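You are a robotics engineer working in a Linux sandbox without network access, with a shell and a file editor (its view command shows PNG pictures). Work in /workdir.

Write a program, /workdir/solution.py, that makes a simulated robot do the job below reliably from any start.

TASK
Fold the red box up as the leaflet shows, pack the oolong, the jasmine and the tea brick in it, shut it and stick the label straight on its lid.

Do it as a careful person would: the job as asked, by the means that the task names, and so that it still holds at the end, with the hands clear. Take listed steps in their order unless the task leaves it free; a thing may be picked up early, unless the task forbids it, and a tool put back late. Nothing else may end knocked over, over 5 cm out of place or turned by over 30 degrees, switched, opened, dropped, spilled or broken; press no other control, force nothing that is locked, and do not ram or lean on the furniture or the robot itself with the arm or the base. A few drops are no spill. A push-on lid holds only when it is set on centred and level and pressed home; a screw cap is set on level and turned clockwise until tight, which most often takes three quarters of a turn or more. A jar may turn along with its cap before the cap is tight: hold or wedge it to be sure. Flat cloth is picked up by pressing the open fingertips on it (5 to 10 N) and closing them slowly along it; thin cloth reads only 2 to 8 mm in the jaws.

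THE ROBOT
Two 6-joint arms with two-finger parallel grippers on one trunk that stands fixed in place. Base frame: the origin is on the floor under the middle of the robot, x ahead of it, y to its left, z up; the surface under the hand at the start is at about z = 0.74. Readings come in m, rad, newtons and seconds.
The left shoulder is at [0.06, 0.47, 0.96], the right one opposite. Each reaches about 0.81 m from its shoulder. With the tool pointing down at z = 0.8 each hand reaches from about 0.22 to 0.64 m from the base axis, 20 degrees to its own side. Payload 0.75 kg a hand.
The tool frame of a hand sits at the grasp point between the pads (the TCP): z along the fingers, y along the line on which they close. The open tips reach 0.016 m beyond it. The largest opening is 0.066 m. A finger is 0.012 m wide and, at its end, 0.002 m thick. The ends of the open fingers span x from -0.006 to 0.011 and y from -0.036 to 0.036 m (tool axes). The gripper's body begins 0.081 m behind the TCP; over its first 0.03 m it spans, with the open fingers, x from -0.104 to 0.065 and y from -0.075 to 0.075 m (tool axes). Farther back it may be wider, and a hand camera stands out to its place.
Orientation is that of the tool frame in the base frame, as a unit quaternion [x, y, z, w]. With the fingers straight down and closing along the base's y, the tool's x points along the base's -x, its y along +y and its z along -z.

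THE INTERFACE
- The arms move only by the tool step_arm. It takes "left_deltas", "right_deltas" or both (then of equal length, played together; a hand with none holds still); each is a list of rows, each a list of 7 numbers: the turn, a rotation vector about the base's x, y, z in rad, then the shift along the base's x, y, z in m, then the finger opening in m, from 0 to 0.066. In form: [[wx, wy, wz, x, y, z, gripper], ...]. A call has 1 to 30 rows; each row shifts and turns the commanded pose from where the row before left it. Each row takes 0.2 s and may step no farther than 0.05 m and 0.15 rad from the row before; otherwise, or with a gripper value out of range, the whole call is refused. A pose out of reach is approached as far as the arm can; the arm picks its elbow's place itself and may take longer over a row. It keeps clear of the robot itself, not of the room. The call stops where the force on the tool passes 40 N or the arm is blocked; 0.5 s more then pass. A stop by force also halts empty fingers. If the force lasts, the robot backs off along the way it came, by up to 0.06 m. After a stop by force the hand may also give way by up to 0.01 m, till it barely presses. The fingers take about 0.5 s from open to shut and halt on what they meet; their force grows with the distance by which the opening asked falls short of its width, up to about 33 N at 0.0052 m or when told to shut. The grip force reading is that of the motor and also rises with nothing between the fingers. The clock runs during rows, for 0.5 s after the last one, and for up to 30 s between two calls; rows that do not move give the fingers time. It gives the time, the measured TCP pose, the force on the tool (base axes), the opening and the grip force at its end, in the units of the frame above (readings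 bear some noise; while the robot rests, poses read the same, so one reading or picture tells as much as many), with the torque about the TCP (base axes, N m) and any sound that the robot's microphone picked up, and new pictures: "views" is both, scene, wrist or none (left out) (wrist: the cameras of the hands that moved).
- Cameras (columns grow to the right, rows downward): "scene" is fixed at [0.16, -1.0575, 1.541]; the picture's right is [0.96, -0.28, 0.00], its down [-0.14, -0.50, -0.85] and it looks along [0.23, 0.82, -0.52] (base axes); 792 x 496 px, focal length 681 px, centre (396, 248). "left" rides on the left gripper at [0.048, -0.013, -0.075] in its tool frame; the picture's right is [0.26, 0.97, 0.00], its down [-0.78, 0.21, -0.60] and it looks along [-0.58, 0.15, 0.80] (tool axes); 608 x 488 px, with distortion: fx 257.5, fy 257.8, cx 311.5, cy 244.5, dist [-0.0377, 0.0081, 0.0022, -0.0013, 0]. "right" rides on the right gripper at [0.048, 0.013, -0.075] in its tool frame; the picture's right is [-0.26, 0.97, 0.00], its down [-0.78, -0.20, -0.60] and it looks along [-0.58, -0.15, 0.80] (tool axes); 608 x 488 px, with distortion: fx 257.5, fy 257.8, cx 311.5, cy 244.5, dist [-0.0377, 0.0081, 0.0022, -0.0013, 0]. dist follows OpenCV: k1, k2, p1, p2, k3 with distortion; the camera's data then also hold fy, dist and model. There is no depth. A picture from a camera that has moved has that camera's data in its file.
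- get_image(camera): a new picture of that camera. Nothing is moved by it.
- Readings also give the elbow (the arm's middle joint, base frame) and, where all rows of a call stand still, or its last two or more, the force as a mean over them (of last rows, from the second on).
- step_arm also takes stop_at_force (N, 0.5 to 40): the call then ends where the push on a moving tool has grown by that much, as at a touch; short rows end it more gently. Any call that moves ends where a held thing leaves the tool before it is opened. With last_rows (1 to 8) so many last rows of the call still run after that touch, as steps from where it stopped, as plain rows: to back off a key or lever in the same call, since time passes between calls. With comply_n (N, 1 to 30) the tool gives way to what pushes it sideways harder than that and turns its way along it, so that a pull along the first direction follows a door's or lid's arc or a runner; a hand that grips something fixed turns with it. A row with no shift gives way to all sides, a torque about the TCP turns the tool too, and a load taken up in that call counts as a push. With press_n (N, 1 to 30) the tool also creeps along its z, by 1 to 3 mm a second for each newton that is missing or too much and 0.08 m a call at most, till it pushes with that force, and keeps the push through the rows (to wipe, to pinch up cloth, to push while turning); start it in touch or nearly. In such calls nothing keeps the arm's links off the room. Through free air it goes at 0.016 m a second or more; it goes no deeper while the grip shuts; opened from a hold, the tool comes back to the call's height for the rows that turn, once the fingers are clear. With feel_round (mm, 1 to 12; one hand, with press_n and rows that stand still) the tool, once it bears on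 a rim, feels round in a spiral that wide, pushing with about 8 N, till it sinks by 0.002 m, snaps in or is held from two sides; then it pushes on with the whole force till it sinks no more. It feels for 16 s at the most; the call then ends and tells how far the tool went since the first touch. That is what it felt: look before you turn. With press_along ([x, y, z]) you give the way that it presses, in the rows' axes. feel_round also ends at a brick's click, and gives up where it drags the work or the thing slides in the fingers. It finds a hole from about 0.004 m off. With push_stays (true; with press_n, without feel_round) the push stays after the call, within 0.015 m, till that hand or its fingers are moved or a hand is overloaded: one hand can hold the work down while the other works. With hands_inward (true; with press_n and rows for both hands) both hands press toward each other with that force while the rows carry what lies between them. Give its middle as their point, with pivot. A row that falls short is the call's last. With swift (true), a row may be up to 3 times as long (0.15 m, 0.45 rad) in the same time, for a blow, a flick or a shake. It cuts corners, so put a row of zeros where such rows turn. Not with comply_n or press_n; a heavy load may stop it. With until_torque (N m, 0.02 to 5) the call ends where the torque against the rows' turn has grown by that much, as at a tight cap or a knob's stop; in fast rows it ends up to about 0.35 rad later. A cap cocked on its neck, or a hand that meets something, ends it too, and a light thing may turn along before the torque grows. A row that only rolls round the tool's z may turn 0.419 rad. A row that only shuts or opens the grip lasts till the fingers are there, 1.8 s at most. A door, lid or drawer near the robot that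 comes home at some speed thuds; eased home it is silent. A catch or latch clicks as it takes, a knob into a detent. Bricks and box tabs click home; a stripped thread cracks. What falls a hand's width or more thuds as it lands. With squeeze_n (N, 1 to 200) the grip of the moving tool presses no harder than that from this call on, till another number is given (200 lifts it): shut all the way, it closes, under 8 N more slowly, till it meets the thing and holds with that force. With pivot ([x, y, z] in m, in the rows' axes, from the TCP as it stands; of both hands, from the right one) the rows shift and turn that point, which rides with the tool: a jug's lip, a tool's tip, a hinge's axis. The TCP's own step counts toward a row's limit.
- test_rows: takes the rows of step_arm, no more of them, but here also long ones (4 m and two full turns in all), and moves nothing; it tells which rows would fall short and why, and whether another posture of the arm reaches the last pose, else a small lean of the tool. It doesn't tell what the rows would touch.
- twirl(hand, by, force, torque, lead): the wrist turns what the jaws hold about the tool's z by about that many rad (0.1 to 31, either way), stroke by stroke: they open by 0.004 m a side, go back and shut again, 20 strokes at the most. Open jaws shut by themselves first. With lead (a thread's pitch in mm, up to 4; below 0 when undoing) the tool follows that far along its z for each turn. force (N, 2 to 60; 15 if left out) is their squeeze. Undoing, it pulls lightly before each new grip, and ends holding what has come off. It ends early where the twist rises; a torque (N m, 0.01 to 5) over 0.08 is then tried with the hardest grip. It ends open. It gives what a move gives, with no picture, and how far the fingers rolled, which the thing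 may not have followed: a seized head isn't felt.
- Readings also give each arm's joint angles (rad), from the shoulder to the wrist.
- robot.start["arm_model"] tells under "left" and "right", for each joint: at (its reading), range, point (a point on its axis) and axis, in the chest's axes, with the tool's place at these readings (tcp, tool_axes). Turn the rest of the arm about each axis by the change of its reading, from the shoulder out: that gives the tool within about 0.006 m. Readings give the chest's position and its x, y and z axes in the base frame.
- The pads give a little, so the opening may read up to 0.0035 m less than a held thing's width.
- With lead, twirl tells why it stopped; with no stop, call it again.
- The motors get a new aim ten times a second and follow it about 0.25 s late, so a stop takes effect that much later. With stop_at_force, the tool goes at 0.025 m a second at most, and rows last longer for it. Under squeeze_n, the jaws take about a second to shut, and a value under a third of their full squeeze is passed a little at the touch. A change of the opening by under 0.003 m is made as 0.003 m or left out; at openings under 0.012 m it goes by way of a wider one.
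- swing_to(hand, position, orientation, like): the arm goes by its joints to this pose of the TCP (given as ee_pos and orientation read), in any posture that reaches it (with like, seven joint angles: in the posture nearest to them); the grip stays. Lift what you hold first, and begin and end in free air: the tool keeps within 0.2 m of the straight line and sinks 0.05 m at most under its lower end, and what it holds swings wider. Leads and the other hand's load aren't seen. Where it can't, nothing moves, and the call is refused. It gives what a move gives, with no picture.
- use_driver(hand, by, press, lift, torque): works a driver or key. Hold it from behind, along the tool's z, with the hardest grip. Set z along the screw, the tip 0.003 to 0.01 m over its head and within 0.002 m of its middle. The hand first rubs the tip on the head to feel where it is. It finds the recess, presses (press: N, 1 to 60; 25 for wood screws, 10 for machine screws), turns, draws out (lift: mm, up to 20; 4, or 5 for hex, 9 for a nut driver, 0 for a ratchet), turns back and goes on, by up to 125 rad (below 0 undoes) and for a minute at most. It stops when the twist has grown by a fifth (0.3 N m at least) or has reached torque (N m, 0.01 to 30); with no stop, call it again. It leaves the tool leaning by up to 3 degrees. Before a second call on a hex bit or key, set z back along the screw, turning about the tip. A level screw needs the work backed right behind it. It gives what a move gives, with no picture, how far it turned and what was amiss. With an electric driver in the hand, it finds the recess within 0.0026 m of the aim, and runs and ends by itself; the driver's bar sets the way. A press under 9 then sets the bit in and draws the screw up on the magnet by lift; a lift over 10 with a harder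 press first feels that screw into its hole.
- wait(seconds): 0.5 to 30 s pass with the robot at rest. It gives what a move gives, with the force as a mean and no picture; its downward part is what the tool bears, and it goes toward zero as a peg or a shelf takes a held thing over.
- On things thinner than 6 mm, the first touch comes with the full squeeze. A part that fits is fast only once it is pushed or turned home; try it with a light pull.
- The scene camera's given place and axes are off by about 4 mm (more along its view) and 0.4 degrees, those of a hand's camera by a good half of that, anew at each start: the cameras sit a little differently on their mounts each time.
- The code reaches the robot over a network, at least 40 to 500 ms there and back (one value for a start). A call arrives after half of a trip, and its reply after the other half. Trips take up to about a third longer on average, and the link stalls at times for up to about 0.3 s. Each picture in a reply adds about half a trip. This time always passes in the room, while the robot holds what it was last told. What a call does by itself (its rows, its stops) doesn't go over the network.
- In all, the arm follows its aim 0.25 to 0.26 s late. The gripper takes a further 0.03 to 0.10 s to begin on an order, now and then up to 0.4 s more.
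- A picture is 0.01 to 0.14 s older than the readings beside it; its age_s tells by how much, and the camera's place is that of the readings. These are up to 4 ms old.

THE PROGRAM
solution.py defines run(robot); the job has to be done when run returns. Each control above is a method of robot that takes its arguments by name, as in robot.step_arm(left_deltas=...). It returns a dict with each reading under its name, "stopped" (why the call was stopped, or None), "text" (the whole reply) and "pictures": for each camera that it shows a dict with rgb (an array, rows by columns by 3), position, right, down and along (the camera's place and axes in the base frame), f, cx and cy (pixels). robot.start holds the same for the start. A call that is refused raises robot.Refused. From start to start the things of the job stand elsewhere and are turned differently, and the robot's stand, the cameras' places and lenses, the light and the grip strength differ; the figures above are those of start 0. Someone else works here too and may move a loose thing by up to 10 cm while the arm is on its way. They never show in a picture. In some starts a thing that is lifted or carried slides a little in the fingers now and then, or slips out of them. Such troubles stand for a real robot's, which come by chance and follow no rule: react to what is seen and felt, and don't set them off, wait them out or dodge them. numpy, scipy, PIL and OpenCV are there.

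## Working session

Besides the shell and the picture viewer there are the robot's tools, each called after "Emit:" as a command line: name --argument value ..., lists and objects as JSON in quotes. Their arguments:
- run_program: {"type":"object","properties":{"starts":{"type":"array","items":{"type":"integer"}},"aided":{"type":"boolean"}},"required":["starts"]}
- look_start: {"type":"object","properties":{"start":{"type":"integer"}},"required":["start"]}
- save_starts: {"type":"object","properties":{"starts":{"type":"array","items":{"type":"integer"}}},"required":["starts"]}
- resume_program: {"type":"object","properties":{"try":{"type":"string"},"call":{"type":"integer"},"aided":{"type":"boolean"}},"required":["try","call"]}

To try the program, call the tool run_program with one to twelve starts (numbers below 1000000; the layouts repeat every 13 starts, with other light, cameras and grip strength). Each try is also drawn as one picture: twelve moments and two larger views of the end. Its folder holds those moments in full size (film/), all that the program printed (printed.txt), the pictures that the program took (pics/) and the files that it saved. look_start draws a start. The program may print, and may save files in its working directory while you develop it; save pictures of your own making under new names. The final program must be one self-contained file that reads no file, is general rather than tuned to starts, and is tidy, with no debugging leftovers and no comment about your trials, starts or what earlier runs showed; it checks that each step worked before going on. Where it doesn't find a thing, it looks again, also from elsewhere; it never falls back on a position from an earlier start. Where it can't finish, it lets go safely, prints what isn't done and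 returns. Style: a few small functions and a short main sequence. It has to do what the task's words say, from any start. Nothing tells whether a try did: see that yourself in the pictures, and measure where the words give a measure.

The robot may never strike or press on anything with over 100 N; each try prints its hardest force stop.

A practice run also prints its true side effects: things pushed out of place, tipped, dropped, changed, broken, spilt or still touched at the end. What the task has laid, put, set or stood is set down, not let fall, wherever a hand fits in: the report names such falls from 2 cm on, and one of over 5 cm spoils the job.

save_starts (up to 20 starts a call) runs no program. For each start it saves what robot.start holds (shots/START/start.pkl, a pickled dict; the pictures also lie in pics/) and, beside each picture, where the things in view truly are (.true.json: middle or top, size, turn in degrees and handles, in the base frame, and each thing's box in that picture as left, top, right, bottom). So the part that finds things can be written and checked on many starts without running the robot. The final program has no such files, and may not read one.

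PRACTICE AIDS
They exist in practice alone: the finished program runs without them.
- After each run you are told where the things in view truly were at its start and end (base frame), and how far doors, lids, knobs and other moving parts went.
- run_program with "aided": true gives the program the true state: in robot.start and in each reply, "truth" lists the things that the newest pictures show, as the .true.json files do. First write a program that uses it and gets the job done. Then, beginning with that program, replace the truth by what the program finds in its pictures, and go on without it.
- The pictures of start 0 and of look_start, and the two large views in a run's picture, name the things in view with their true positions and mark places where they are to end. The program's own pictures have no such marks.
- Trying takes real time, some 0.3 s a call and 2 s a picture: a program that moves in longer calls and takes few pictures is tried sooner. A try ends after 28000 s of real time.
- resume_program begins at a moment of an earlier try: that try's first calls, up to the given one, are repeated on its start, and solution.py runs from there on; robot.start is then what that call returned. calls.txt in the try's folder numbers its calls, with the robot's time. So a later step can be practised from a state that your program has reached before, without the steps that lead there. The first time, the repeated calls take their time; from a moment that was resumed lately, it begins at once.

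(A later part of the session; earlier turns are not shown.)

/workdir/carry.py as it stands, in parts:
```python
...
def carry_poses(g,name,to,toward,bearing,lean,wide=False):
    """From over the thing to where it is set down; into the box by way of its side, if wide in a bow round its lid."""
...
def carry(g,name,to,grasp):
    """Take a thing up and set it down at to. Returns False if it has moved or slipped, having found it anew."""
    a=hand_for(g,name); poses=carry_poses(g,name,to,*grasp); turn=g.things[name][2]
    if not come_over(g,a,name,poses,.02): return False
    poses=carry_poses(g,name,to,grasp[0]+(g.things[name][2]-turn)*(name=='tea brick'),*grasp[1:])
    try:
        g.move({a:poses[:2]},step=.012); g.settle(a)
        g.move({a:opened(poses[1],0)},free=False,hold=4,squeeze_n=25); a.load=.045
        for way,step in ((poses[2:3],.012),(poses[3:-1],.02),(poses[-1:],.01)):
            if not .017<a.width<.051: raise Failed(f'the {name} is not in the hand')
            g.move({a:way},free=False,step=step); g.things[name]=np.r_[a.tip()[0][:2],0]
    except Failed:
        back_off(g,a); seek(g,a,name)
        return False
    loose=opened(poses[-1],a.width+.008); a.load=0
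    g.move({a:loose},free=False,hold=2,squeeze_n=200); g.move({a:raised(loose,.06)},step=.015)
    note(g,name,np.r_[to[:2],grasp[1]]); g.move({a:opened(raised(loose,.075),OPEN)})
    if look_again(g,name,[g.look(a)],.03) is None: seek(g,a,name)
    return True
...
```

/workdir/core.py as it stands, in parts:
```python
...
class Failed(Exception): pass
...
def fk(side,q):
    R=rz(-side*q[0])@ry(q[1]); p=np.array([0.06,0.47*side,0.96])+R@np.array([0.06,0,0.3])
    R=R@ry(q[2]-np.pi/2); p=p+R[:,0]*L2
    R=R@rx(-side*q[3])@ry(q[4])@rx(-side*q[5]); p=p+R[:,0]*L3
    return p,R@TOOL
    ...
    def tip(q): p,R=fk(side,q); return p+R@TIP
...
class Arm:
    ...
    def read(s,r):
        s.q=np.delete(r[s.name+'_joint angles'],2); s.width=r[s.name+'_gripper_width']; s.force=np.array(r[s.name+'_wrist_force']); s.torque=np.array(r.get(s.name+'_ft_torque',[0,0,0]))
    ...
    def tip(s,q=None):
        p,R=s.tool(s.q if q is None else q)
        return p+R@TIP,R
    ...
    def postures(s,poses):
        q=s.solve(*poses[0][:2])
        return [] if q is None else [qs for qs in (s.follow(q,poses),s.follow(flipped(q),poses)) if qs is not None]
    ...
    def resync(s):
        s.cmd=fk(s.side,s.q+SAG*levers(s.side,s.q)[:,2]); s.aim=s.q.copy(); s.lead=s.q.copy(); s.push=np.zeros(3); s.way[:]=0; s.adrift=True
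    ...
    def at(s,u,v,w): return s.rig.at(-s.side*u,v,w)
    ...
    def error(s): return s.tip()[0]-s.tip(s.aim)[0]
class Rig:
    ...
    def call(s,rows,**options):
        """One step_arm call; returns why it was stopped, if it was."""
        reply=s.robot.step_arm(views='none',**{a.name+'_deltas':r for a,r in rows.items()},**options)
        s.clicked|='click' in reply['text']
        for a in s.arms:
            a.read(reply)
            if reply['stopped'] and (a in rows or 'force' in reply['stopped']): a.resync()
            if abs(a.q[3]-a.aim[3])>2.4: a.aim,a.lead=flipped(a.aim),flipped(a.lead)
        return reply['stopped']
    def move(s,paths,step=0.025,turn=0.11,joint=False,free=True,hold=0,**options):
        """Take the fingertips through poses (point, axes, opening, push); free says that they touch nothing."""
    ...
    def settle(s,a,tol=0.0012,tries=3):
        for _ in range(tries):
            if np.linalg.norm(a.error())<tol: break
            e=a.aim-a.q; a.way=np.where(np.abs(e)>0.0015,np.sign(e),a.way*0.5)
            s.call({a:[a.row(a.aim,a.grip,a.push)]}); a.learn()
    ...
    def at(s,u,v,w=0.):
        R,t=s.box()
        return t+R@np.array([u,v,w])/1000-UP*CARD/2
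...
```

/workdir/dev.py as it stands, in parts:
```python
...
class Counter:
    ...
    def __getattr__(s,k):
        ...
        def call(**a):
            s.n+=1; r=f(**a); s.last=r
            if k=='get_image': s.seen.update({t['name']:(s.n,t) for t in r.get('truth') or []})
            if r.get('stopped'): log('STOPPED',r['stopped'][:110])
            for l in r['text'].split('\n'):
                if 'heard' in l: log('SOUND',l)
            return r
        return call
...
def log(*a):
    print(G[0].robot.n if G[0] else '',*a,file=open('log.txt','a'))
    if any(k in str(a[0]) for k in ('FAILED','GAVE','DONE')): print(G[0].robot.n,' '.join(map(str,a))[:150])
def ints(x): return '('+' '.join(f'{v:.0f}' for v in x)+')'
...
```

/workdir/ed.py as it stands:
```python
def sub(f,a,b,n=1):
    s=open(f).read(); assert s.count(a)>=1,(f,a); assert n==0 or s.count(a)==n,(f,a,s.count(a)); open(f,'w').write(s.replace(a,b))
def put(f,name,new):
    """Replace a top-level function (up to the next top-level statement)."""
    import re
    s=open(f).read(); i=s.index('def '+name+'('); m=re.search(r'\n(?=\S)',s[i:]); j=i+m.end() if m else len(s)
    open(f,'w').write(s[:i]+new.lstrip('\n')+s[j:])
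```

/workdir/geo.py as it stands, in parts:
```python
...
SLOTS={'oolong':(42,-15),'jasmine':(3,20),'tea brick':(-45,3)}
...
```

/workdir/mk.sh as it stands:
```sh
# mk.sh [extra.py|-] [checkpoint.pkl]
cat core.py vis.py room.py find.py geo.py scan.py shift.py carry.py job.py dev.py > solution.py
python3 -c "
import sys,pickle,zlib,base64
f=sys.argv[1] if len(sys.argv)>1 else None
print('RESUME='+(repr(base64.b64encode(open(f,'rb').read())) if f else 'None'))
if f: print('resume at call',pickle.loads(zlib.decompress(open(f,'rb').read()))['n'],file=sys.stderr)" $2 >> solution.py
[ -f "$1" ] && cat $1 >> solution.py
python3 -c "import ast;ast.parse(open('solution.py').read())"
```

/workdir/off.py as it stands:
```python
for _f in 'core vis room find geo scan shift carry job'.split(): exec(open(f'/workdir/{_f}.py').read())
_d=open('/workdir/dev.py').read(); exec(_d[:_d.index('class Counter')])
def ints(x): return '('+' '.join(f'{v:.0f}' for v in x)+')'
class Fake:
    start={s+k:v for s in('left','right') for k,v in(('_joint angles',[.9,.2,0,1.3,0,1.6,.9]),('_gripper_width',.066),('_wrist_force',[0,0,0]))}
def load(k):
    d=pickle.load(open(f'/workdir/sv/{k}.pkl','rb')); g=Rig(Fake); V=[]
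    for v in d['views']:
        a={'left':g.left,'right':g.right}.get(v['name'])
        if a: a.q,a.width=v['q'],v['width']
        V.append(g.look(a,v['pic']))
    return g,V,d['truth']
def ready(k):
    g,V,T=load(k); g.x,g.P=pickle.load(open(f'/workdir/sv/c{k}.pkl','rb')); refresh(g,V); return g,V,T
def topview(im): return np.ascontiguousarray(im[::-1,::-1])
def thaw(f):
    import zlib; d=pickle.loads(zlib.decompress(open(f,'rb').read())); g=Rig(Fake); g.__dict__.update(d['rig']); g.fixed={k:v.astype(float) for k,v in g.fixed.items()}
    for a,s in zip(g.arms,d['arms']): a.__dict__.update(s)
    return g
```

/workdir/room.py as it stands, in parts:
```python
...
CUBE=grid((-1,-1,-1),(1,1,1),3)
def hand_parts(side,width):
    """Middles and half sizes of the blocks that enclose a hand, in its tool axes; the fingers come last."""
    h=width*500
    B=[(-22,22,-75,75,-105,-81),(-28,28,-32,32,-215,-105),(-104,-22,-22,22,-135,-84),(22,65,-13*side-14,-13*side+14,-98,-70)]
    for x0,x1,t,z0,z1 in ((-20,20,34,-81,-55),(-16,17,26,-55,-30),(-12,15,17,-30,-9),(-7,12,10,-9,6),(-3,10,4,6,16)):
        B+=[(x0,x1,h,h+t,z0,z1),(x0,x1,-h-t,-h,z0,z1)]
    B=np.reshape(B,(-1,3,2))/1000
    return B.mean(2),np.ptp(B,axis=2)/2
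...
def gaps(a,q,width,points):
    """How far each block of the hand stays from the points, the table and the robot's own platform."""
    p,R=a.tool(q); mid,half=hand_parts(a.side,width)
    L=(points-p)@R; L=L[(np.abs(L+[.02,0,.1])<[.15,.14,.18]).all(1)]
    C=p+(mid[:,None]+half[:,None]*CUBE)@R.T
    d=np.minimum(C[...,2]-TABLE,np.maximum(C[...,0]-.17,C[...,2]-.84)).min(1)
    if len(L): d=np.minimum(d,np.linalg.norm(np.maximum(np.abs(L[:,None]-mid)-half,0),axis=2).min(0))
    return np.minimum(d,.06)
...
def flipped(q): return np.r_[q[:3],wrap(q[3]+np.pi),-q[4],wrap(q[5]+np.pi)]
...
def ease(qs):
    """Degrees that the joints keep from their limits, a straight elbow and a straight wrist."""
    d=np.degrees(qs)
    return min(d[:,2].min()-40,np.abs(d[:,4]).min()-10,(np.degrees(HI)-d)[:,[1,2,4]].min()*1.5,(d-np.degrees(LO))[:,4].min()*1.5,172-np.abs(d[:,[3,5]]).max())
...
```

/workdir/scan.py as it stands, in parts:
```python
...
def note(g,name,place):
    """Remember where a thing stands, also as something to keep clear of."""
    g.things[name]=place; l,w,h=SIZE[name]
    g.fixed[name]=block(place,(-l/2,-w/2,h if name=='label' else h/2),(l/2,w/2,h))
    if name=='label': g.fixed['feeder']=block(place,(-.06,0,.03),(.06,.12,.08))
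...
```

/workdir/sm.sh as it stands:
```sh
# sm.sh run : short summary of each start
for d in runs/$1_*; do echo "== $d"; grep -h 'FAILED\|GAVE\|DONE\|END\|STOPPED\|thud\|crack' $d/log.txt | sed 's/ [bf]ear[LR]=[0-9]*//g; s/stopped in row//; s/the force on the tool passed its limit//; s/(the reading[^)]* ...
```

```bash
cd /workdir; grep -h '^53[345] t:' runs/095*/log.txt | cut -c1-420; sed -n '/^56[0-9]/,$p' runs/095*/log.txt | grep -v ' t: ' | cut -c1-120 | head -40; cat > t2.py <<'E'
exec(open('off.py').read())
g=thaw('runs/091_start34/ck_6.pkl'); note(g,'oolong',np.r_[g.at(42,-15)[:2],0]); note(g,'jasmine',np.array([.318,.480,0]))
P=carry_poses(g,'jasmine',g.at(*SLOTS['jasmine']),np.radians(260),np.radians(-185),28)
for qs in g.left.postures(P): print(np.degrees(qs[::2]).round(), ease(qs))
E
python3 t2.py
```

```text
533 t: 922.5|left_ee_pos: [0.319, 0.4631, 0.7871]|left_orientation: [0.752, 0.613, 0.198, -0.141]|left_wrist_force: [1.8, -1.0, -7.1]|left_ft_torque: [-0.2, -0.15, -0.12]|left_gripper_width: 0.0444|left_finger_force: 24.8|left_joint angles: [0.396, 0.246, 0.0, 2.475, -0.846, 0.677, -0.639]|left_elbow: [0.1811, 0.4199, 1.237]|right_ee_pos: [0.3104, -0.1197, 0.9494]|right_orientation: [-0.562, 0.826, 0.
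534 t: 925.2|left_ee_pos: [0.3237, 0.295, 0.787]|left_orientation: [0.95, 0.194, 0.242, -0.038]|left_wrist_force: [-4.0, 4.3, 2.8]|left_ft_torque: [0.22, -0.1, 0.12]|left_gripper_width: 0.0444|left_finger_force: 25.1|left_joint angles: [0.873, 0.279, 0.0, 2.407, -1.072, 0.536, -0.902]|left_elbow: [0.1501, 0.363, 1.232]|left hand out of reach, approached as far as the arm can: row 10 (row 10: the arm w
535 t: 926.0|left_ee_pos: [0.3238, 0.2946, 0.787]|left_orientation: [0.95, 0.194, 0.242, -0.037]|left_wrist_force: [-3.0, 3.7, 4.0]|left_ft_torque: [0.2, -0.03, 0.12]|left_gripper_width: 0.0444|left_finger_force: 25.3|left_joint angles: [0.873, 0.279, 0.0, 2.407, -1.072, 0.536, -0.902]|left_elbow: [0.1501, 0.363, 1.232]|left hand out of reach, approached as far as the arm can: row 1 (row 1: the arm wo
560      r F(9 -6 -1) g0.0 
562      l F(-9 -6 1) g0.1 l(8 26 103)e(5 4 3)w66.0
563   fit 0.97 box(368 59 -95) err(-3 -1 0)
563  grasp jasmine (384 54) 11 (-120 -185 28)
564      l F(6 5 -4) g0.0 l(-279 -61 74)e(-4 -5 -3)w66.0
565   look jasmine 25 (335 310 -180) (-0 -1 758 -154 0)
566      r F(11 -6 -4) g0.0 l(-279 -62 74)e(-4 -5 -3)w66.0
567      l F(-8 -6 2) g0.1 l(5 22 101)e(2 -0 1)w66.0
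568   fit 0.97 box(368 59 -95) err(-3 -0 0)
568  grasp jasmine (385 54) 10 (-120 -185 28)
569      l F(7 6 -4) g0.1 l(-252 -51 75)e(-1 -2 -2)w66.0
570   look jasmine 1 (334 310 -180) (-1 -1 758 -154 0)
571      l F(2 2 3) g0.1 l(-249 -53 21)e(2 -3 -1)w66.0
575      l F(-2 -2 -0) g25.2 l(-250 -49 24)e(1 2 2)w44.4
576      l F(1 2 -7) g25.1 l(-248 -49 36)e(3 1 0)w44.4
577      l F(-10 -5 0) g25.0 l(8 18 91)e(5 -5 2)w44.4
578      l F(-4 -2 9) g25.2 l(10 19 30)e(7 -4 6)w44.5
579      l F(-2 -1 7) g0.4 l(11 19 29)e(8 -4 6)w52.5
580      l F(-2 -1 -6) g0.0 l(10 18 85)e(7 -5 2)w52.5
581      l F(-0 -0 -6) g0.0 l(5 21 99)e(2 -2 0)w65.5
582   look jasmine 17 (370 47 -180) (-3 -2 761 152 0)
583      r F(3 -1 0) g0.1 l(5 21 100)e(2 -2 1)w65.5
584      l F(9 7 -3) g0.1 l(-47 10 101)e(-2 5 1)w65.5
585   fit 0.97 box(368 59 -95) err(-2 -1 0)
585  grasp tea brick (373 103) 6 (266 -185 20)
586      l F(-5 -17 2) g0.0 l(-295 212 63)e(0 -0 -0)w65.5
587   look tea brick 3 (599 332 87) (-1 0 751 -95 0)
588      l F(1 3 3) g0.1 l(-295 211 10)e(-1 1 2)w65.5
592      l F(5 11 7) g24.5 l(-295 210 9)e(-1 1 1)w31.1
593      l F(4 12 -7) g25.2 l(-294 206 12)e(0 -3 -10)w31.1
595      l F(-9 -5 -0) g24.7 l(-46 3 72)e(-1 -2 -3)w31.1
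596      l F(0 -0 8) g25.1 l(-46 3 11)e(-1 -2 1)w31.1
597      l F(1 1 3) g0.0 l(-45 2 6)e(-0 -3 -3)w39.1
598      l F(-2 0 -5) g0.0 l(-44 3 69)e(1 -2 -1)w39.1
599      l F(-1 -1 -6) g0.1 l(-44 3 84)e(1 -2 -1)w66.0
600   look tea brick None (373 103 -185) (4 -4 754 174 0)
600  > seek left tea brick
601      r F(-5 11 2) g0.1 l(-43 4 87)e(2 -1 2)w66.0
602      l F(-9 -8 -3) g0.0 
604      l F(9 7 2) g0.0 
[[ 23.   5. 141. -42.  46. -45.]
 [ 23.  13. 142. -48.  39. -37.]
 [ 23.  14. 142. -49.  39. -36.]
 [ 31.  14. 142. -51.  37. -38.]
 [ 39.  14. 142. -54.  36. -41.]
 [ 45.  15. 140. -57.  34. -45.]
 [ 49.  16. 138. -61.  31. -50.]
 [ 52.  17. 136. -64.  28. -57.]
 [ 54.  19. 133. -66.  24. -65.]
 [ 55.  16. 131. -60.  24. -78.]
 [ 55.  10. 130. -50.  28. -90.]
 [ 58.  17. 119. -45.  32. -92.]
 [ 60.  23. 108. -41.  37. -95.]
 [ 62.  30.  96. -38.  42. -98.]
 [ 63.  36.  89. -38.  43. -98.]
 [ 63.  41.  90. -41.  38. -93.]] 11.850711902938531
[[ 23.   5. 141. 138. -46. 135.]
 [ 23.  13. 142. 132. -43. 143.]
 [ 23.  14. 142. 131. -42. 144.]
 [ 31.  14. 142. 129. -40. 142.]
 [ 39.  14. 142. 126. -39. 139.]
 [ 45.  15. 140. 123. -37. 135.]
 [ 49.  16. 138. 119. -34. 130.]
 [ 52.  17. 136. 116. -31. 123.]
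 [ 54.  19. 133. 114. -27. 115.]
 [ 55.  16. 131. 120. -27. 102.]
 [ 55.  10. 130. 130. -31.  90.]
 [ 58.  17. 119. 135. -35.  88.]
 [ 60.  23. 108. 139. -40.  85.]
 [ 62.  30.  96. 142. -45.  82.]
 [ 63.  36.  89. 142. -46.  82.]
 [ 63.  41.  90. 139. -41.  87.]] 14.894081857040614
```

```bash
cd /workdir; cat > e.py <<'E'
exec(open('ed.py').read())
sub('core.py',"""        for a in s.arms:
            a.read(reply)
            if reply['stopped'] and (a in rows or 'force' in reply['stopped']): a.resync()
            if abs(a.q[3]-a.aim[3])>2.4: a.aim,a.lead=flipped(a.aim),flipped(a.lead)
        return reply['stopped']""","""        for a in s.arms: a.read(reply)
        short='out of reach' in reply['text'] and any(np.linalg.norm(a.error())>.02 for a in rows)
        why='a hand falls short of its aim' if short else reply['stopped']
        for a in s.arms:
            if why and (a in rows or 'force' in why): a.resync()
            if abs(a.q[3]-a.aim[3])>2.4: a.aim,a.lead=flipped(a.aim),flipped(a.lead)
        return why""")
sub('dev.py',"if 'heard' in l: log('SOUND',l)","if 'heard' in l: log('SOUND',l)\n                if 'out of reach' in l: log('SHORT',l[:330],*[ints(np.degrees(r[n+'_joint angles'])) for n in ('left','right')])")
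sub('sm.sh',"STOPPED\\|","STOPPED\\|SHORT\\|")
sub('carry.py',"""            g.move({a:way},free=False,step=step); g.things[name]=np.r_[a.tip()[0][:2],0]
    except Failed:
""","""            if step<.011: g.settle(a,.002)
            g.move({a:way},free=False,step=step)
    except Failed:
        if a.load: g.things[name]=np.r_[a.tip()[0][:2],g.things[name][2]]
""")
E
python3 e.py; cat > t.py <<'E'
LAST=7
E
sh mk.sh t.py runs/091_start34/ck_6.pkl
```

```text
resume at call 505
```

Emit:
resume_program --try "runs/091_start34" --call 505 --aided true

```text
start 34: the program ran to its end; ended at 1052 s after 106 calls; force stops 0; side effects: none; picture: runs/096_start34/film.png
truly, at the start (base frame, m): red box middle [0.363, -0.003, 0.741], turned -110.0 degrees; oolong middle [0.508, 0.218, 0.758], turned 58.0 degrees; red box inside top [0.366, -0.004, 0.743], turned -110.0 degrees; jasmine middle [0.321, 0.251, 0.758], turned -99.0 degrees; tea brick middle [0.6, 0.332, 0.751], turned -95.0 degrees; label middle [0.375, -0.329, 0.815], turned -101.0 degrees; red box right front ear middle [0.253, -0.081, 0.741], turned to -0.0 degrees (shut 90.0, open 0.0); red box front wall middle [0.291, 0.024, 0.741], turned to 0.0 degrees (shut 90.0, open 0.0); red box right outer wall middle [0.321, -0.114, 0.741], turned to -0.0 degrees (shut 90.0, open 0.0); red box right wall top middle [0.311, -0.141, 0.741], turned to -0.0 degrees (shut 90.0, open 0.0); red box right inner wall middle [0.301, -0.167, 0.741], turned to 0.0 degrees (shut 90.0, open 0.0); red box right back ear middle [0.394, -0.134, 0.741], turned to 0.0 degrees (shut 90.0, open 0.0); red box back wall middle [0.435, -0.03, 0.741], turned to -0.0 degrees (shut 90.0, open 0.0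); red box left front ear middle [0.331, 0.129, 0.741], turned to -0.0 degrees (shut 90.0, open 0.0); red box left outer wall middle [0.404, 0.109, 0.741], turned to -0.0 degrees (shut 90.0, open 0.0); red box right lid wing middle [0.471, -0.15, 0.741], turned to 0.0 degrees (shut 90.0, open 0.0)
truly, at the end (base frame, m): red box middle [0.367, 0.063, 0.741], turned -96.0 degrees; oolong middle [0.35, 0.018, 0.761], turned -9.0 degrees; red box inside top [0.371, 0.062, 0.743], turned -96.0 degrees; jasmine middle [0.388, 0.055, 0.761], turned 135.0 degrees; tea brick middle [0.372, 0.105, 0.754], turned 173.0 degrees; label middle [0.375, -0.329, 0.815], turned -101.0 degrees; red box right lid wing middle [0.408, -0.042, 0.843], turned to -0.8 degrees (shut 90.0, open 0.0); red box left lid wing middle [0.428, 0.157, 0.843], turned to 0.1 degrees (shut 90.0, open 0.0); red box right wall top middle [0.358, -0.027, 0.792], turned to 92.1 degrees (shut 90.0, open 0.0); red box left wall top middle [0.376, 0.152, 0.792], turned to 92.6 degrees (shut 90.0, open 0.0); red box right outer wall middle [0.358, -0.03, 0.767], turned to 89.4 degrees (shut 90.0, open 0.0); red box right inner wall middle [0.358, -0.023, 0.768], turned to 87.1 degrees (shut 90.0, open 0.0); red box left front ear middle [0.347, 0.155, 0.766], turned to 89.4 degrees (shut 90.0, open 0.0); red box left outer wall middle [0.377, 0.156, 0.767], turned to 89.5 degrees (shut 90.0, open 0.0); red box left inner wall middle [0.376, 0.149, 0.767], turned to 86.5 degrees (shut 90.0, open 0.0); red box tuck flap middle [0.417, 0.057, 0.914], turned to -0.0 degrees (shut 90.0, open 0.0)
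truly, parts that move: red box right front ear turns from 90 (shut) to 0 (open) degrees: -0 at the start, -0 to -0 on the way, -0 at the end; red box front wall turns from 90 (shut) to 0 (open) degrees: 0 at the start, 0 to 90.1 on the way, 90.1 at the end; red box right outer wall turns from 90 (shut) to 0 (open) degrees: -0 at the start, -0 to 89.4 on the way, 89.4 at the end; red box right wall top turns from 90 (shut) to 0 (open) degrees: -0 at the start, -0 to 92.1 on the way, 92.1 at the end; red box right inner wall turns from 90 (shut) to 0 (open) degrees: 0 at the start, 0 to 87.1 on the way, 87.1 at the end; red box right back ear turns from 90 (shut) to 0 (open) degrees: 0 at the start, 0 to 89.4 on the way, 89.4 at the end; red box back wall turns from 90 (shut) to 0 (open) degrees: -0 at the start, -0 to 90.3 on the way, 90.3 at the end; red box left front ear turns from 90 (shut) to 0 (open) degrees: -0 at the start, -0 to 89.4 on the way, 89.4 at the end
532 FAILED in move from carry : a hand falls short of its aim l(-254 -50 35)e(0 0 0)w44.2
551 FAILED in move from carry : a hand falls short of its aim l(-196 -38 36)e(0 0 0)w44.4
608 DONE
```

```bash
cd /workdir; cat runs/096*/log.txt | cut -c1-420 | head -50
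```

```text
505 STEP 6 packing the tea
508   fit 0.98 box(368 59 -95) err(2 -1 -1)
508  grasp oolong (350 18) 13 (240 -186 20)
510   look oolong 2 (528 431 0) (2 -1 758 58 0)
521   look oolong 1 (349 19 -180) (-4 -0 761 -8 0)
524   fit 0.97 box(368 59 -95) err(-3 -1 0)
524  grasp jasmine (385 54) 10 (260 -185 28)
526   look jasmine 1 (319 479 0) (3 -1 758 -99 0)
532 SHORT left hand out of reach, approached as far as the arm can: row 10 (row 10: the arm would meet the robot's body; short by 0.017 m and 0.105 rad) (50 16 0 138 -61 31 -51) (53 14 0 93 3 69 -17)
532 FAILED in move from carry : a hand falls short of its aim l(-254 -50 35)e(0 0 0)w44.2
532  > back_off left
534  > seek left jasmine
538   look jasmine 4 (337 312 0) (3 -2 758 -154 0)
542   fit 0.97 box(368 59 -95) err(-3 -1 0)
542  grasp jasmine (385 54) 10 (220 -185 28)
544   look jasmine 3 (334 313 0) (-0 -1 758 -154 0)
551 SHORT left hand out of reach, approached as far as the arm can: row 6 (row 6: the arm would meet the robot's body; short by 0.01 m and 0.087 rad) (54 19 0 133 -62 29 -59) (53 14 0 93 4 69 -17)
551 FAILED in move from carry : a hand falls short of its aim l(-196 -38 36)e(0 0 0)w44.4
551  > back_off left
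553  > seek left jasmine
557   look jasmine 4 (345 252 0) (2 -3 758 179 0)
561   fit 0.97 box(368 59 -95) err(-3 -1 0)
561  grasp jasmine (385 54) 10 (220 -185 28)
563   look jasmine 4 (342 254 0) (-1 -1 758 179 0)
578   look jasmine 2 (386 52 -180) (-3 -1 761 135 0)
581   fit 0.97 box(368 59 -95) err(-3 -1 0)
581  grasp tea brick (372 103) 6 (266 -185 20)
583   look tea brick 4 (599 331 87) (-1 -1 751 -95 0)
598   look tea brick None (372 103 -185) (0 -2 754 173 0)
598  > seek left tea brick
604   look tea brick 0 (372 103 -183) (0 -2 754 173 0)
608   fit 0.81 lid=3/0 box(367 63 -96) err(0 -3 0)
608 DONE
611 END fearL=89 innerL=86 innerR=87 outerL=90 outerR=89 topL=93 topR=92 tuck=-0 wingL=0 wingR=-1 box(367 63 -96) err(0 -3 0)
611 END oolon(47 -12 21 87 0) jasmi(6 22 21 -129 0) tea b(-42 1 14 -91 0) label(389 49 75 -5 0)
```

```bash
cd /workdir; cat > t2.py <<'E'
exec(open('off.py').read())
g=thaw('runs/091_start34/ck_6.pkl'); a=g.left; x=g.x.copy()
for q in ((50,16,138,-61,31,-51),(54,19,133,-62,29,-59)):
    q=np.radians(q); p,R=fk(1,q); mid,half=hand_parts(1,.044); C=p+(mid[:,None]+half[:,None]*CUBE)@R.T
    C=C.reshape(-1,3); i=np.argsort(C[:,0])[:3]; print(C[i]*1000,gaps(a,q,.044,np.zeros((0,3)))[:4]*1000)
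E
python3 t2.py; ls runs/091_start34/film | head -3
```

```text
[[171.2 255.  855.4]
 [189.1 214.7 856.4]
 [192.6 278.1 961.6]] [60.  60.  18.6 60. ]
[[170.1 239.8 852.5]
 [178.6 196.6 853.1]
 [194.  244.  807.7]] [60. 60. 16. 60.]
00_0s.png
01_36s.png
02_78s.png
```

View /workdir/runs/096_start34/zs.jpg

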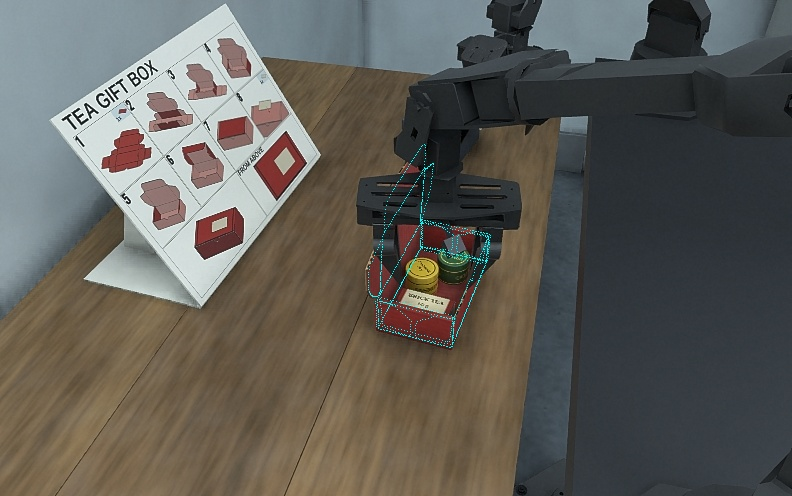

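```bash
cd /workdir; cat > e.py <<'E'
exec(open('ed.py').read())
sub('room.py',"np.maximum(C[...,0]-.17,C[...,2]-.84)","np.maximum(C[...,0]-.174,C[...,2]-.856)")
E
python3 e.py; timeout 400 python3 t_pack.py 1 12 2>&1 | tail -14 | cut -c1-170; sh mk.sh
```

```text
tea (642 250 171) pack1(171 28 1) park10(550 410 210) pack8(210 20 0) 0.3s
tea (412 348 149) pack8(329 20 1) 0.1s
jas (498 210 136) pack-7(96 28 1) park25(500 400 90) pack11(230 28 0) 1.4s
tea (494 315 142) pack6(322 20 1) 0.1s
tea (463 247 73) pack-4(253 20 0) park19(460 410 60) pack8(240 20 0) 0.6s
jas (373 292 135) pack11(215 28 0) 0.4s
tea (475 543 173) pack8(353 20 0) 0.1s
tea (561 389 50) pack8(230 20 0) 0.1s
jas (649 381 21) pack11(201 28 0) 0.3s
tea (524 472 110) pack8(290 20 0) 0.1s
tea (322 424 153) pack8(333 20 0) 0.1s
jas (513 291 151) pack11(211 28 0) 0.3s
```

Emit:
run_program --starts '[39,40,41,42,43,44,45,46,47,49]' --aided true

```text
start 39: the program ran to its end; ended at 1734 s after 839 calls; force stops 0; side effects: none; picture: runs/097_start39/film.png
truly, at the start (base frame, m): red box middle [0.391, -0.052, 0.741], turned -78.0 degrees; oolong middle [0.426, 0.23, 0.758], turned -20.0 degrees; red box inside top [0.395, -0.051, 0.743], turned -78.0 degrees; jasmine middle [0.458, 0.33, 0.758], turned -70.0 degrees; tea brick middle [0.56, 0.278, 0.751], turned -103.0 degrees; label middle [0.614, -0.353, 0.815], turned -59.0 degrees; red box right front ear middle [0.341, -0.178, 0.741], turned to -0.0 degrees (shut 90.0, open 0.0); red box front wall middle [0.316, -0.068, 0.741], turned to 0.0 degrees (shut 90.0, open 0.0); red box right outer wall middle [0.417, -0.168, 0.741], turned to -0.0 degrees (shut 90.0, open 0.0); red box right wall top middle [0.423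, -0.196, 0.741], turned to -0.0 degrees (shut 90.0, open 0.0); red box left inner wall middle [0.353, 0.12, 0.741], turned to 0.0 degrees (shut 90.0, open 0.0); red box right inner wall middle [0.429, -0.224, 0.741], turned to 0.0 degrees (shut 90.0, open 0.0); red box left wall top middle [0.359, 0.093, 0.741], turned to -0.0 degrees (shut 90.0, open 0.0); red box right back ear middle [0.489, -0.145, 0.741], turned to 0.0 degrees (shut 90.0, open 0.0); red box left outer wall middle [0.365, 0.064, 0.741], turned to -0.0 degrees (shut 90.0, open 0.0); red box back wall middle [0.466, -0.035, 0.741], turned to -0.0 degrees (shut 90.0, open 0.0)
truly, at the end (base frame, m): red box middle [0.363, 0.027, 0.741], turned -89.0 degrees; oolong middle [0.351, -0.013, 0.761], turned -61.0 degrees; red box inside top [0.367, 0.027, 0.743], turned -89.0 degrees; jasmine middle [0.448, 0.448, 0.758], turned -75.0 degrees; tea brick middle [0.551, 0.511, 0.751], turned -88.0 degrees; label middle [0.614, -0.353, 0.815], turned -59.0 degrees; red box right lid wing middle [0.415, -0.073, 0.843], turned to 0.0 degrees (shut 90.0, open 0.0); red box right wall top middle [0.364, -0.063, 0.792], turned to 94.7 degrees (shut 90.0, open 0.0); red box right outer wall middle [0.364, -0.067, 0.767], turned to 89.5 degrees (shut 90.0, open 0.0); red box right inner wall middle [0.364, -0.059, 0.767], turned to 84.5 degrees (shut 90.0, open 0.0); red box tuck flap middle [0.413, 0.027, 0.914], turned to -0.0 degrees (shut 90.0, open 0.0); red box lid middle [0.414, 0.028, 0.842], turned to 0.0 degrees (shut 90.0, open 0.0); red box front wall middle [0.311, 0.026, 0.767], turned to 89.3 degrees (shut 90.0, open 0.0); red box back wall middle [0.414, 0.028, 0.767], turned to 90.3 degrees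 (shut 90.0, open 0.0); red box left wall top middle [0.362, 0.117, 0.792], turned to 93.5 degrees (shut 90.0, open 0.0); red box left lid wing middle [0.413, 0.128, 0.843], turned to 0.1 degrees (shut 90.0, open 0.0)
truly, parts that move: red box right front ear turns from 90 (shut) to 0 (open) degrees: -0 at the start, -9.7 to 142.7 on the way, 89.4 at the end; red box front wall turns from 90 (shut) to 0 (open) degrees: 0 at the start, 0 to 144.2 on the way, 89.3 at the end; red box right outer wall turns from 90 (shut) to 0 (open) degrees: -0 at the start, -0.3 to 90.6 on the way, 89.5 at the end; red box right wall top turns from 90 (shut) to 0 (open) degrees: -0 at the start, -0.4 to 95.6 on the way, 94.7 at the end; red box left inner wall turns from 90 (shut) to 0 (open) degrees: 0 at the start, 0 to 139.4 on the way, 85.7 at the end; red box right inner wall turns from 90 (shut) to 0 (open) degrees: 0 at the start, 0 to 108.7 on the way, 84.5 at the end; red box left wall top turns from 90 (shut) to 0 (open) degrees: -0 at the start, -0.3 to 95.4 on the way, 93.5 at the end; red box right back ear turns from 90 (shut) to 0 (open) degrees: 0 at the start, -13.1 to 143.1 on the way, 89.4 at the end
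691 FAILED in pack_tea : the jasmine does not go into the box l(-425 91 96)e(-1 -1 -0)w66.0
836 FAILED in pack_tea : the jasmine does not go into the box l(-424 91 95)e(-0 -1 -1)w66.0
836 GAVE UP Failed('the jasmine does not go into the box') ['persist:1265', 'pack_tea:956', 'pack:953']

start 40: the program ran to its end; ended at 1460 s after 897 calls; force stops 1, the hardest at 52 N; side effects: none; picture: runs/097_start40/film.png
truly, at the start (base frame, m): red box middle [0.383, 0.007, 0.741], turned -121.0 degrees; oolong middle [0.57, 0.262, 0.758], turned 23.0 degrees; red box inside top [0.386, 0.005, 0.743], turned -121.0 degrees; jasmine middle [0.295, 0.227, 0.758], turned -103.0 degrees; tea brick middle [0.479, 0.314, 0.751], turned -87.0 degrees; label middle [0.41, -0.326, 0.815], turned -105.0 degrees; red box right front ear middle [0.26, -0.05, 0.741], turned to -0.0 degrees (shut 90.0, open 0.0); red box right outer wall middle [0.321, -0.095, 0.741], turned to -0.0 degrees (shut 90.0, open 0.0); red box right wall top middle [0.306, -0.12, 0.741], turned to -0.0 degrees (shut 90.0, open 0.0); red box left inner wall middle [0.474, 0.157, 0.741], turned to 0.0 degrees (shut 90.0, open 0.0); red box right inner wall middle [0.291, -0.144, 0.741], turned to 0.0 degrees (shut 90.0, open 0.0); red box left front ear middle [0.376, 0.142, 0.741], turned to -0.0 degrees (shut 90.0, open 0.0); red box left wall top middle [0.459, 0.133, 0.741], turned to -0.0 degrees (shut 90.0, open 0.0); red box right back ear middle [0.389, -0.128, 0.741], turned to 0.0 degrees (shut 90.0, open 0.0); red box front wall middle [0.317, 0.047, 0.741], turned to 0.0 degrees (shut 90.0, open 0.0); red box left outer wall middle [0.444, 0.109, 0.741], turned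 to -0.0 degrees (shut 90.0, open 0.0)
truly, at the end (base frame, m): label middle [0.369, 0.032, 0.792], turned -95.0 degrees; red box right wall top middle [0.364, -0.039, 0.792], turned to 91.3 degrees (shut 90.0, open 0.0); red box left wall top middle [0.379, 0.141, 0.792], turned to 91.8 degrees (shut 90.0, open 0.0); red box right outer wall middle [0.363, -0.042, 0.767], turned to 89.4 degrees (shut 90.0, open 0.0); red box right lid wing middle [0.365, -0.028, 0.772], turned to 98.1 degrees (shut 90.0, open 0.0); red box right inner wall middle [0.364, -0.035, 0.768], turned to 87.9 degrees (shut 90.0, open 0.0); red box left outer wall middle [0.379, 0.144, 0.767], turned to 89.4 degrees (shut 90.0, open 0.0); red box left inner wall middle [0.378, 0.137, 0.768], turned to 87.4 degrees (shut 90.0, open 0.0); red box left lid wing middle [0.378, 0.13, 0.772], turned to 98.3 degrees (shut 90.0, open 0.0); red box lid middle [0.372, 0.051, 0.79], turned to 91.5 degrees (shut 90.0, open 0.0); red box front wall middle [0.319, 0.055, 0.767], turned to 89.3 degrees (shut 90.0, open 0.0); red box tuck flap middle [0.322, 0.055, 0.766], turned to 88.0 degrees (shut 90.0, open 0.0); red box back wall middle [0.422, 0.047, 0.767], turned to 91.2 degrees (shut 90.0, open 0.0); label feeder middle [0.468, -0.341, 0.777], turned -105.0 degrees
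truly, parts that move: red box right front ear turns from 90 (shut) to 0 (open) degrees: -0 at the start, -8.6 to 150.8 on the way, 89.4 at the end; red box right outer wall turns from 90 (shut) to 0 (open) degrees: -0 at the start, -0.3 to 90.5 on the way, 89.4 at the end; red box right wall top turns from 90 (shut) to 0 (open) degrees: -0 at the start, -0.2 to 95.5 on the way, 91.3 at the end; red box left inner wall turns from 90 (shut) to 0 (open) degrees: 0 at the start, 0 to 135.3 on the way, 87.4 at the end; red box right inner wall turns from 90 (shut) to 0 (open) degrees: 0 at the start, 0 to 136.8 on the way, 87.9 at the end; red box left front ear turns from 90 (shut) to 0 (open) degrees: -0 at the start, -20.9 to 151.8 on the way, 89.4 at the end; red box left wall top turns from 90 (shut) to 0 (open) degrees: -0 at the start, -0 to 95.5 on the way, 91.8 at the end; red box right back ear turns from 90 (shut) to 0 (open) degrees: 0 at the start, -13.5 to 147.6 on the way, 89.4 at the end
159 FAILED in move from lift_wall : stopped in row 4 (left hand): the force on the tool passed its limit at 52 N (the readings l(-120 -77 19)e(0 0 0)w44.1
272 FAILED in pinch : the card is not between the fingers l(-118 -62 29)e(-3 -2 -5)w4.6 r(2 -6 7)e(2 -4 2)w4.6
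436 FAILED in travel : it found no way there; nothing moved r(84 -8 46)e(-3 -1 6)w44.8
894 DONE

start 41: the program ran to its end; ended at 1391 s after 880 calls; force stops 1, the hardest at 40 N; side effects: none; picture: runs/097_start41/film.png
truly, at the start (base frame, m): red box middle [0.394, 0.049, 0.741], turned -100.0 degrees; oolong middle [0.266, 0.235, 0.758], turned 122.0 degrees; red box inside top [0.398, 0.048, 0.743], turned -100.0 degrees; jasmine middle [0.618, 0.382, 0.758], turned 112.0 degrees; tea brick middle [0.508, 0.286, 0.751], turned 75.0 degrees; label middle [0.549, -0.314, 0.815], turned -105.0 degrees; red box left inner wall middle [0.424, 0.222, 0.741], turned to 0.0 degrees (shut 90.0, open 0.0); red box left wall top middle [0.419, 0.194, 0.741], turned to -0.0 degrees (shut 90.0, open 0.0); red box left outer wall middle [0.414, 0.166, 0.741], turned to -0.0 degrees (shut 90.0, open 0.0); red box left front ear middle [0.338, 0.172, 0.741], turned to -0.0 degrees (shut 90.0, open 0.0); red box left back ear middle [0.487, 0.146, 0.741], turned to 0.0 degrees (shut 90.0, open 0.0); red box left lid wing middle [0.562, 0.121, 0.741], turned to 0.0 degrees (shut 90.0, open 0.0); red box right front ear middle [0.3, -0.049, 0.741], turned to -0.0 degrees (shut 90.0, open 0.0); red box front wall middle [0.318, 0.062, 0.741], turned to 0.0 degrees (shut 90.0, open 0.0); red box right outer wall middle [0.374, -0.069, 0.741], turned to -0.0 degrees (shut 90.0, open 0.0); red box back wall middle [0.47, 0.035, 0.741], turned to -0.0 degrees (shut 90.0, open 0.0)
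truly, at the end (base frame, m): red box middle [0.375, 0.141, 0.741], turned -69.0 degrees; oolong middle [0.377, 0.092, 0.761], turned 34.0 degrees; red box inside top [0.379, 0.143, 0.743], turned -69.0 degrees; jasmine middle [0.402, 0.143, 0.761], turned 93.0 degrees; tea brick middle [0.361, 0.181, 0.754], turned 23.0 degrees; label middle [0.549, -0.314, 0.815], turned -105.0 degrees; red box tuck flap middle [0.402, 0.151, 0.897], turned to 76.7 degrees (shut 90.0, open 0.0); red box left lid wing middle [0.377, 0.244, 0.843], turned to 41.5 degrees (shut 90.0, open 0.0); red box lid middle [0.422, 0.159, 0.842], turned to 0.6 degrees (shut 90.0, open 0.0); red box left wall top middle [0.343, 0.226, 0.792], turned to 92.8 degrees (shut 90.0, open 0.0); red box left inner wall middle [0.344, 0.222, 0.767], turned to 86.4 degrees (shut 90.0, open 0.0); red box left outer wall middle [0.342, 0.229, 0.767], turned to 89.4 degrees (shut 90.0, open 0.0); red box front wall middle [0.327, 0.123, 0.767], turned to 89.7 degrees (shut 90.0, open 0.0); red box right lid wing middle [0.435, 0.075, 0.843], turned to 86.3 degrees (shut 90.0, open 0.0); red box back wall middle [0.423, 0.159, 0.767], turned to 90.1 degrees (shut 90.0, open 0.0); red box right wall top middle [0.407, 0.057, 0.792], turned to 91.8 degrees (shut 90.0, open 0.0)
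truly, parts that move: red box left inner wall turns from 90 (shut) to 0 (open) degrees: 0 at the start, 0 to 138.2 on the way, 86.4 at the end; red box left wall top turns from 90 (shut) to 0 (open) degrees: -0 at the start, -0 to 95.2 on the way, 92.8 at the end; red box left outer wall turns from 90 (shut) to 0 (open) degrees: -0 at the start, -0.3 to 90.6 on the way, 89.4 at the end; red box left front ear turns from 90 (shut) to 0 (open) degrees: -0 at the start, -22 to 146.6 on the way, 89.4 at the end; red box left back ear turns from 90 (shut) to 0 (open) degrees: 0 at the start, -25.1 to 157 on the way, 89.4 at the end; red box left lid wing turns from 90 (shut) to 0 (open) degrees: 0 at the start, 0 to 74.3 on the way, 41.5 at the end; red box right front ear turns from 90 (shut) to 0 (open) degrees: -0 at the start, -20 to 167.7 on the way, 89.4 at the end; red box front wall turns from 90 (shut) to 0 (open) degrees: 0 at the start, 0 to 143.5 on the way, 89.7 at the end
160 FAILED in move from lift_wall : stopped in row 4 (left hand): the force on the tool passed its limit at 40 N (the readings l(-119 -77 19)e(0 0 0)w43.5
783 FAILED in pinch : the card is not between the fingers r(67 53 88)e(-1 -0 0)w0.0
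796 FAILED in pinch : the card is not between the fingers r(68 52 86)e(-0 0 -1)w0.0
811 FAILED in pinch : the card is not between the fingers r(69 54 90)e(1 2 2)w0.0
819 FAILED in insist : a flap of the lid does not fold in 
832 FAILED in pinch : the card is not between the fingers r(67 53 88)e(-1 1 0)w0.0
847 FAILED in pinch : the card is not between the fingers r(68 54 90)e(0 3 2)w0.0
861 FAILED in pinch : the card is not between the fingers r(68 53 89)e(-0 1 1)w0.0
869 FAILED in travel : the right hand cannot make the move from [477.  35. 863.] 
877 FAILED in insist : a flap of the lid does not fold in 
877 GAVE UP Failed('a flap of the lid does not fold in') ['persist:1265', 'fold_flaps:1165', 'insist:971']

start 42: the program ran to its end; ended at 652 s after 421 calls; force stops 0; side effects: none; picture: runs/097_start42/film.png
truly, at the start (base frame, m): red box middle [0.354, 0.047, 0.741], turned -114.0 degrees; oolong middle [0.264, 0.317, 0.758], turned 71.0 degrees; red box inside top [0.358, 0.045, 0.743], turned -114.0 degrees; jasmine middle [0.382, 0.312, 0.758], turned 47.0 degrees; tea brick middle [0.524, 0.263, 0.751], turned 8.0 degrees; label middle [0.46, -0.384, 0.815], turned -61.0 degrees; red box left inner wall middle [0.425, 0.208, 0.741], turned to 0.0 degrees (shut 90.0, open 0.0); red box right wall top middle [0.295, -0.089, 0.741], turned to -0.0 degrees (shut 90.0, open 0.0); red box right outer wall middle [0.307, -0.062, 0.741], turned to -0.0 degrees (shut 90.0, open 0.0); red box right inner wall middle [0.284, -0.114, 0.741], turned to 0.0 degrees (shut 90.0, open 0.0); red box left wall top middle [0.414, 0.182, 0.741], turned to -0.0 degrees (shut 90.0, open 0.0); red box right front ear middle [0.24, -0.026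, 0.741], turned to -0.0 degrees (shut 90.0, open 0.0); red box right back ear middle [0.379, -0.086, 0.741], turned to 0.0 degrees (shut 90.0, open 0.0); red box left outer wall middle [0.402, 0.156, 0.741], turned to -0.0 degrees (shut 90.0, open 0.0); red box left front ear middle [0.33, 0.18, 0.741], turned to -0.0 degrees (shut 90.0, open 0.0); red box front wall middle [0.284, 0.078, 0.741], turned to 0.0 degrees (shut 90.0, open 0.0)
truly, at the end (base frame, m): red box middle [0.371, 0.011, 0.741], turned -93.0 degrees; oolong middle [0.319, 0.459, 0.758], turned 71.0 degrees; red box inside top [0.375, 0.011, 0.743], turned -93.0 degrees; jasmine middle [0.429, 0.448, 0.758], turned 46.0 degrees; tea brick middle [0.55, 0.382, 0.751], turned 31.0 degrees; label middle [0.46, -0.384, 0.815], turned -61.0 degrees; red box left inner wall middle [0.38, 0.185, 0.751], turned to 20.6 degrees (shut 90.0, open 0.0); red box right inner wall middle [0.362, -0.162, 0.752], turned to 23.6 degrees (shut 90.0, open 0.0); red box left front ear middle [0.301, 0.123, 0.755], turned to 38.2 degrees (shut 90.0, open 0.0); red box right front ear middle [0.29, -0.097, 0.742], turned to 0.4 degrees (shut 90.0, open 0.0); red box left wall top middle [0.379, 0.159, 0.742], turned to 0.4 degrees (shut 90.0, open 0.0); red box right wall top middle [0.363, -0.136, 0.742], turned to 0.6 degrees (shut 90.0, open 0.0); red box right outer wall middle [0.365, -0.107, 0.742], turned to 0.0 degrees (shut 90.0, open 0.0); red box left outer wall middle [0.378, 0.13, 0.742], turned to 0.1 degrees (shut 90.0, open 0.0); red box left back ear middle [0.453, 0.117, 0.751], turned to 24.5 degrees (shut 90.0, open 0.0); red box right back ear middle [0.441, -0.105, 0.742], turned to 0.3 degrees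 (shut 90.0, open 0.0)
truly, parts that move: red box left inner wall turns from 90 (shut) to 0 (open) degrees: 0 at the start, 0 to 41.2 on the way, 20.6 at the end; red box right wall top turns from 90 (shut) to 0 (open) degrees: -0 at the start, -0 to 3.8 on the way, 0.6 at the end; red box right outer wall turns from 90 (shut) to 0 (open) degrees: -0 at the start, -0.3 to 0.1 on the way, 0 at the end; red box right inner wall turns from 90 (shut) to 0 (open) degrees: 0 at the start, 0 to 46.7 on the way, 23.6 at the end; red box left wall top turns from 90 (shut) to 0 (open) degrees: -0 at the start, -0 to 5.6 on the way, 0.4 at the end; red box right front ear turns from 90 (shut) to 0 (open) degrees: -0 at the start, -0 to 0.4 on the way, 0.4 at the end; red box right back ear turns from 90 (shut) to 0 (open) degrees: 0 at the start, -0.1 to 0.3 on the way, 0.3 at the end; red box left outer wall turns from 90 (shut) to 0 (open) degrees: -0 at the start, -0.3 to 0.1 on the way, 0.1 at the end
188 FAILED in move from lift_wall : a hand falls short of its aim l(-131 -78 29)e(0 0 0)w43.8 r(-1 -13 5)e(4 -3 -0)w4.2
235 FAILED in move from lift_wall : a hand falls short of its aim l(-132 -79 27)e(0 0 0)w44.0 r(-1 -12 6)e(3 -1 1)w4.6
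282 FAILED in move from lift_wall : a hand falls short of its aim l(-131 -79 26)e(0 0 0)w44.0 r(-1 -13 6)e(3 -2 1)w4.8
292 FAILED in insist : the front wall does not come up 
338 FAILED in move from lift_wall : a hand falls short of its aim l(-132 -79 25)e(0 0 0)w43.8 r(-1 -12 6)e(4 -2 1)w4.6
384 FAILED in move from lift_wall : a hand falls short of its aim l(-131 -79 25)e(0 0 0)w43.6 r(-1 -13 6)e(2 -2 1)w4.0
408 FAILED in move from lift_wall : a hand falls short of its aim l(-134 -80 24)e(0 0 0)w43.6 r(-1 -12 6)e(4 -2 1)w4.2
418 FAILED in insist : the front wall does not come up 
418 GAVE UP Failed('the front wall does not come up') ['persist:1265', 'raise_walls:1046', 'insist:971']

start 43: the program ran to its end; ended at 1533 s after 872 calls; force stops 0; side effects: none; picture: runs/097_start43/film.png
truly, at the start (base frame, m): red box middle [0.365, 0.028, 0.741], turned -94.0 degrees; oolong middle [0.645, 0.185, 0.758], turned -96.0 degrees; red box inside top [0.369, 0.027, 0.743], turned -94.0 degrees; jasmine middle [0.603, 0.337, 0.758], turned -38.0 degrees; tea brick middle [0.442, 0.259, 0.751], turned 72.0 degrees; label middle [0.486, -0.348, 0.815], turned -104.0 degrees; red box right front ear middle [0.28, -0.078, 0.741], turned to -0.0 degrees (shut 90.0, open 0.0); red box right outer wall middle [0.355, -0.091, 0.741], turned to -0.0 degrees (shut 90.0, open 0.0); red box front wall middle [0.288, 0.034, 0.741], turned to 0.0 degrees (shut 90.0, open 0.0); red box right wall top middle [0.353, -0.12, 0.741], turned to 0.0 degrees (shut 90.0, open 0.0); red box right inner wall middle [0.351, -0.148, 0.741], turned to 0.0 degrees (shut 90.0, open 0.0); red box left inner wall middle [0.378, 0.203, 0.741], turned to 0.0 degrees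 (shut 90.0, open 0.0); red box left wall top middle [0.376, 0.175, 0.741], turned to -0.0 degrees (shut 90.0, open 0.0); red box right back ear middle [0.431, -0.09, 0.741], turned to 0.0 degrees (shut 90.0, open 0.0); red box left back ear middle [0.449, 0.134, 0.741], turned to 0.0 degrees (shut 90.0, open 0.0); red box left outer wall middle [0.374, 0.146, 0.741], turned to -0.0 degrees (shut 90.0, open 0.0)
truly, at the end (base frame, m): red box middle [0.368, 0.033, 0.741], turned -93.0 degrees; oolong middle [0.353, -0.008, 0.761], turned -116.0 degrees; red box inside top [0.372, 0.033, 0.743], turned -93.0 degrees; jasmine middle [0.393, 0.395, 0.758], turned -33.0 degrees; tea brick middle [0.519, 0.424, 0.751], turned 58.0 degrees; label middle [0.486, -0.348, 0.815], turned -104.0 degrees; red box right lid wing middle [0.413, -0.07, 0.843], turned to 0.0 degrees (shut 90.0, open 0.0); red box right wall top middle [0.362, -0.057, 0.792], turned to 92.6 degrees (shut 90.0, open 0.0); red box right outer wall middle [0.362, -0.061, 0.767], turned to 89.5 degrees (shut 90.0, open 0.0); red box tuck flap middle [0.419, 0.03, 0.914], turned to -0.0 degrees (shut 90.0, open 0.0); red box lid middle [0.419, 0.03, 0.842], turned to -0.0 degrees (shut 90.0, open 0.0); red box front wall middle [0.316, 0.036, 0.767], turned to 89.9 degrees (shut 90.0, open 0.0); red box left lid wing middle [0.425, 0.13, 0.843], turned to 0.2 degrees (shut 90.0, open 0.0); red box back wall middle [0.419, 0.03, 0.767], turned to 90.0 degrees (shut 90.0, open 0.0); red box left wall top middle [0.373, 0.123, 0.792], turned to 93.5 degrees (shut 90.0, open 0.0); red box left outer wall middle [0.373, 0.126, 0.767], turned to 89.5 degrees (shut 90.0, open 0.0)
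truly, parts that move: red box right front ear turns from 90 (shut) to 0 (open) degrees: -0 at the start, -17.6 to 147.7 on the way, 89.4 at the end; red box right outer wall turns from 90 (shut) to 0 (open) degrees: -0 at the start, -0.3 to 90.5 on the way, 89.5 at the end; red box front wall turns from 90 (shut) to 0 (open) degrees: 0 at the start, 0 to 142.4 on the way, 89.9 at the end; red box right wall top turns from 90 (shut) to 0 (open) degrees: 0 at the start, 0 to 95.7 on the way, 92.6 at the end; red box right inner wall turns from 90 (shut) to 0 (open) degrees: 0 at the start, 0 to 131.4 on the way, 86.6 at the end; red box left inner wall turns from 90 (shut) to 0 (open) degrees: 0 at the start, 0 to 135.7 on the way, 85.7 at the end; red box left wall top turns from 90 (shut) to 0 (open) degrees: -0 at the start, -0 to 95.3 on the way, 93.5 at the end; red box right back ear turns from 90 (shut) to 0 (open) degrees: 0 at the start, -1.1 to 143.4 on the way, 89.4 at the end
238 FAILED in pinch : the card is not between the fingers l(-118 -61 30)e(-4 0 -4)w4.5 r(6 -8 6)e(3 -4 1)w2.7
244 FAILED in travel : it found no way there; nothing moved r(11 -14 104)e(-3 1 -0)w22.5
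712 FAILED in pack_tea : the jasmine does not go into the box l(-366 13 98)e(-1 1 2)w65.5
869 FAILED in pack_tea : the jasmine does not go into the box l(-366 12 96)e(-0 -0 0)w65.5
869 GAVE UP Failed('the jasmine does not go into the box') ['persist:1265', 'pack_tea:956', 'pack:953']

start 44: the program ran to its end; ended at 1699 s after 912 calls; force stops 2, the hardest at 46 N; side effects: none; picture: runs/097_start44/film.png
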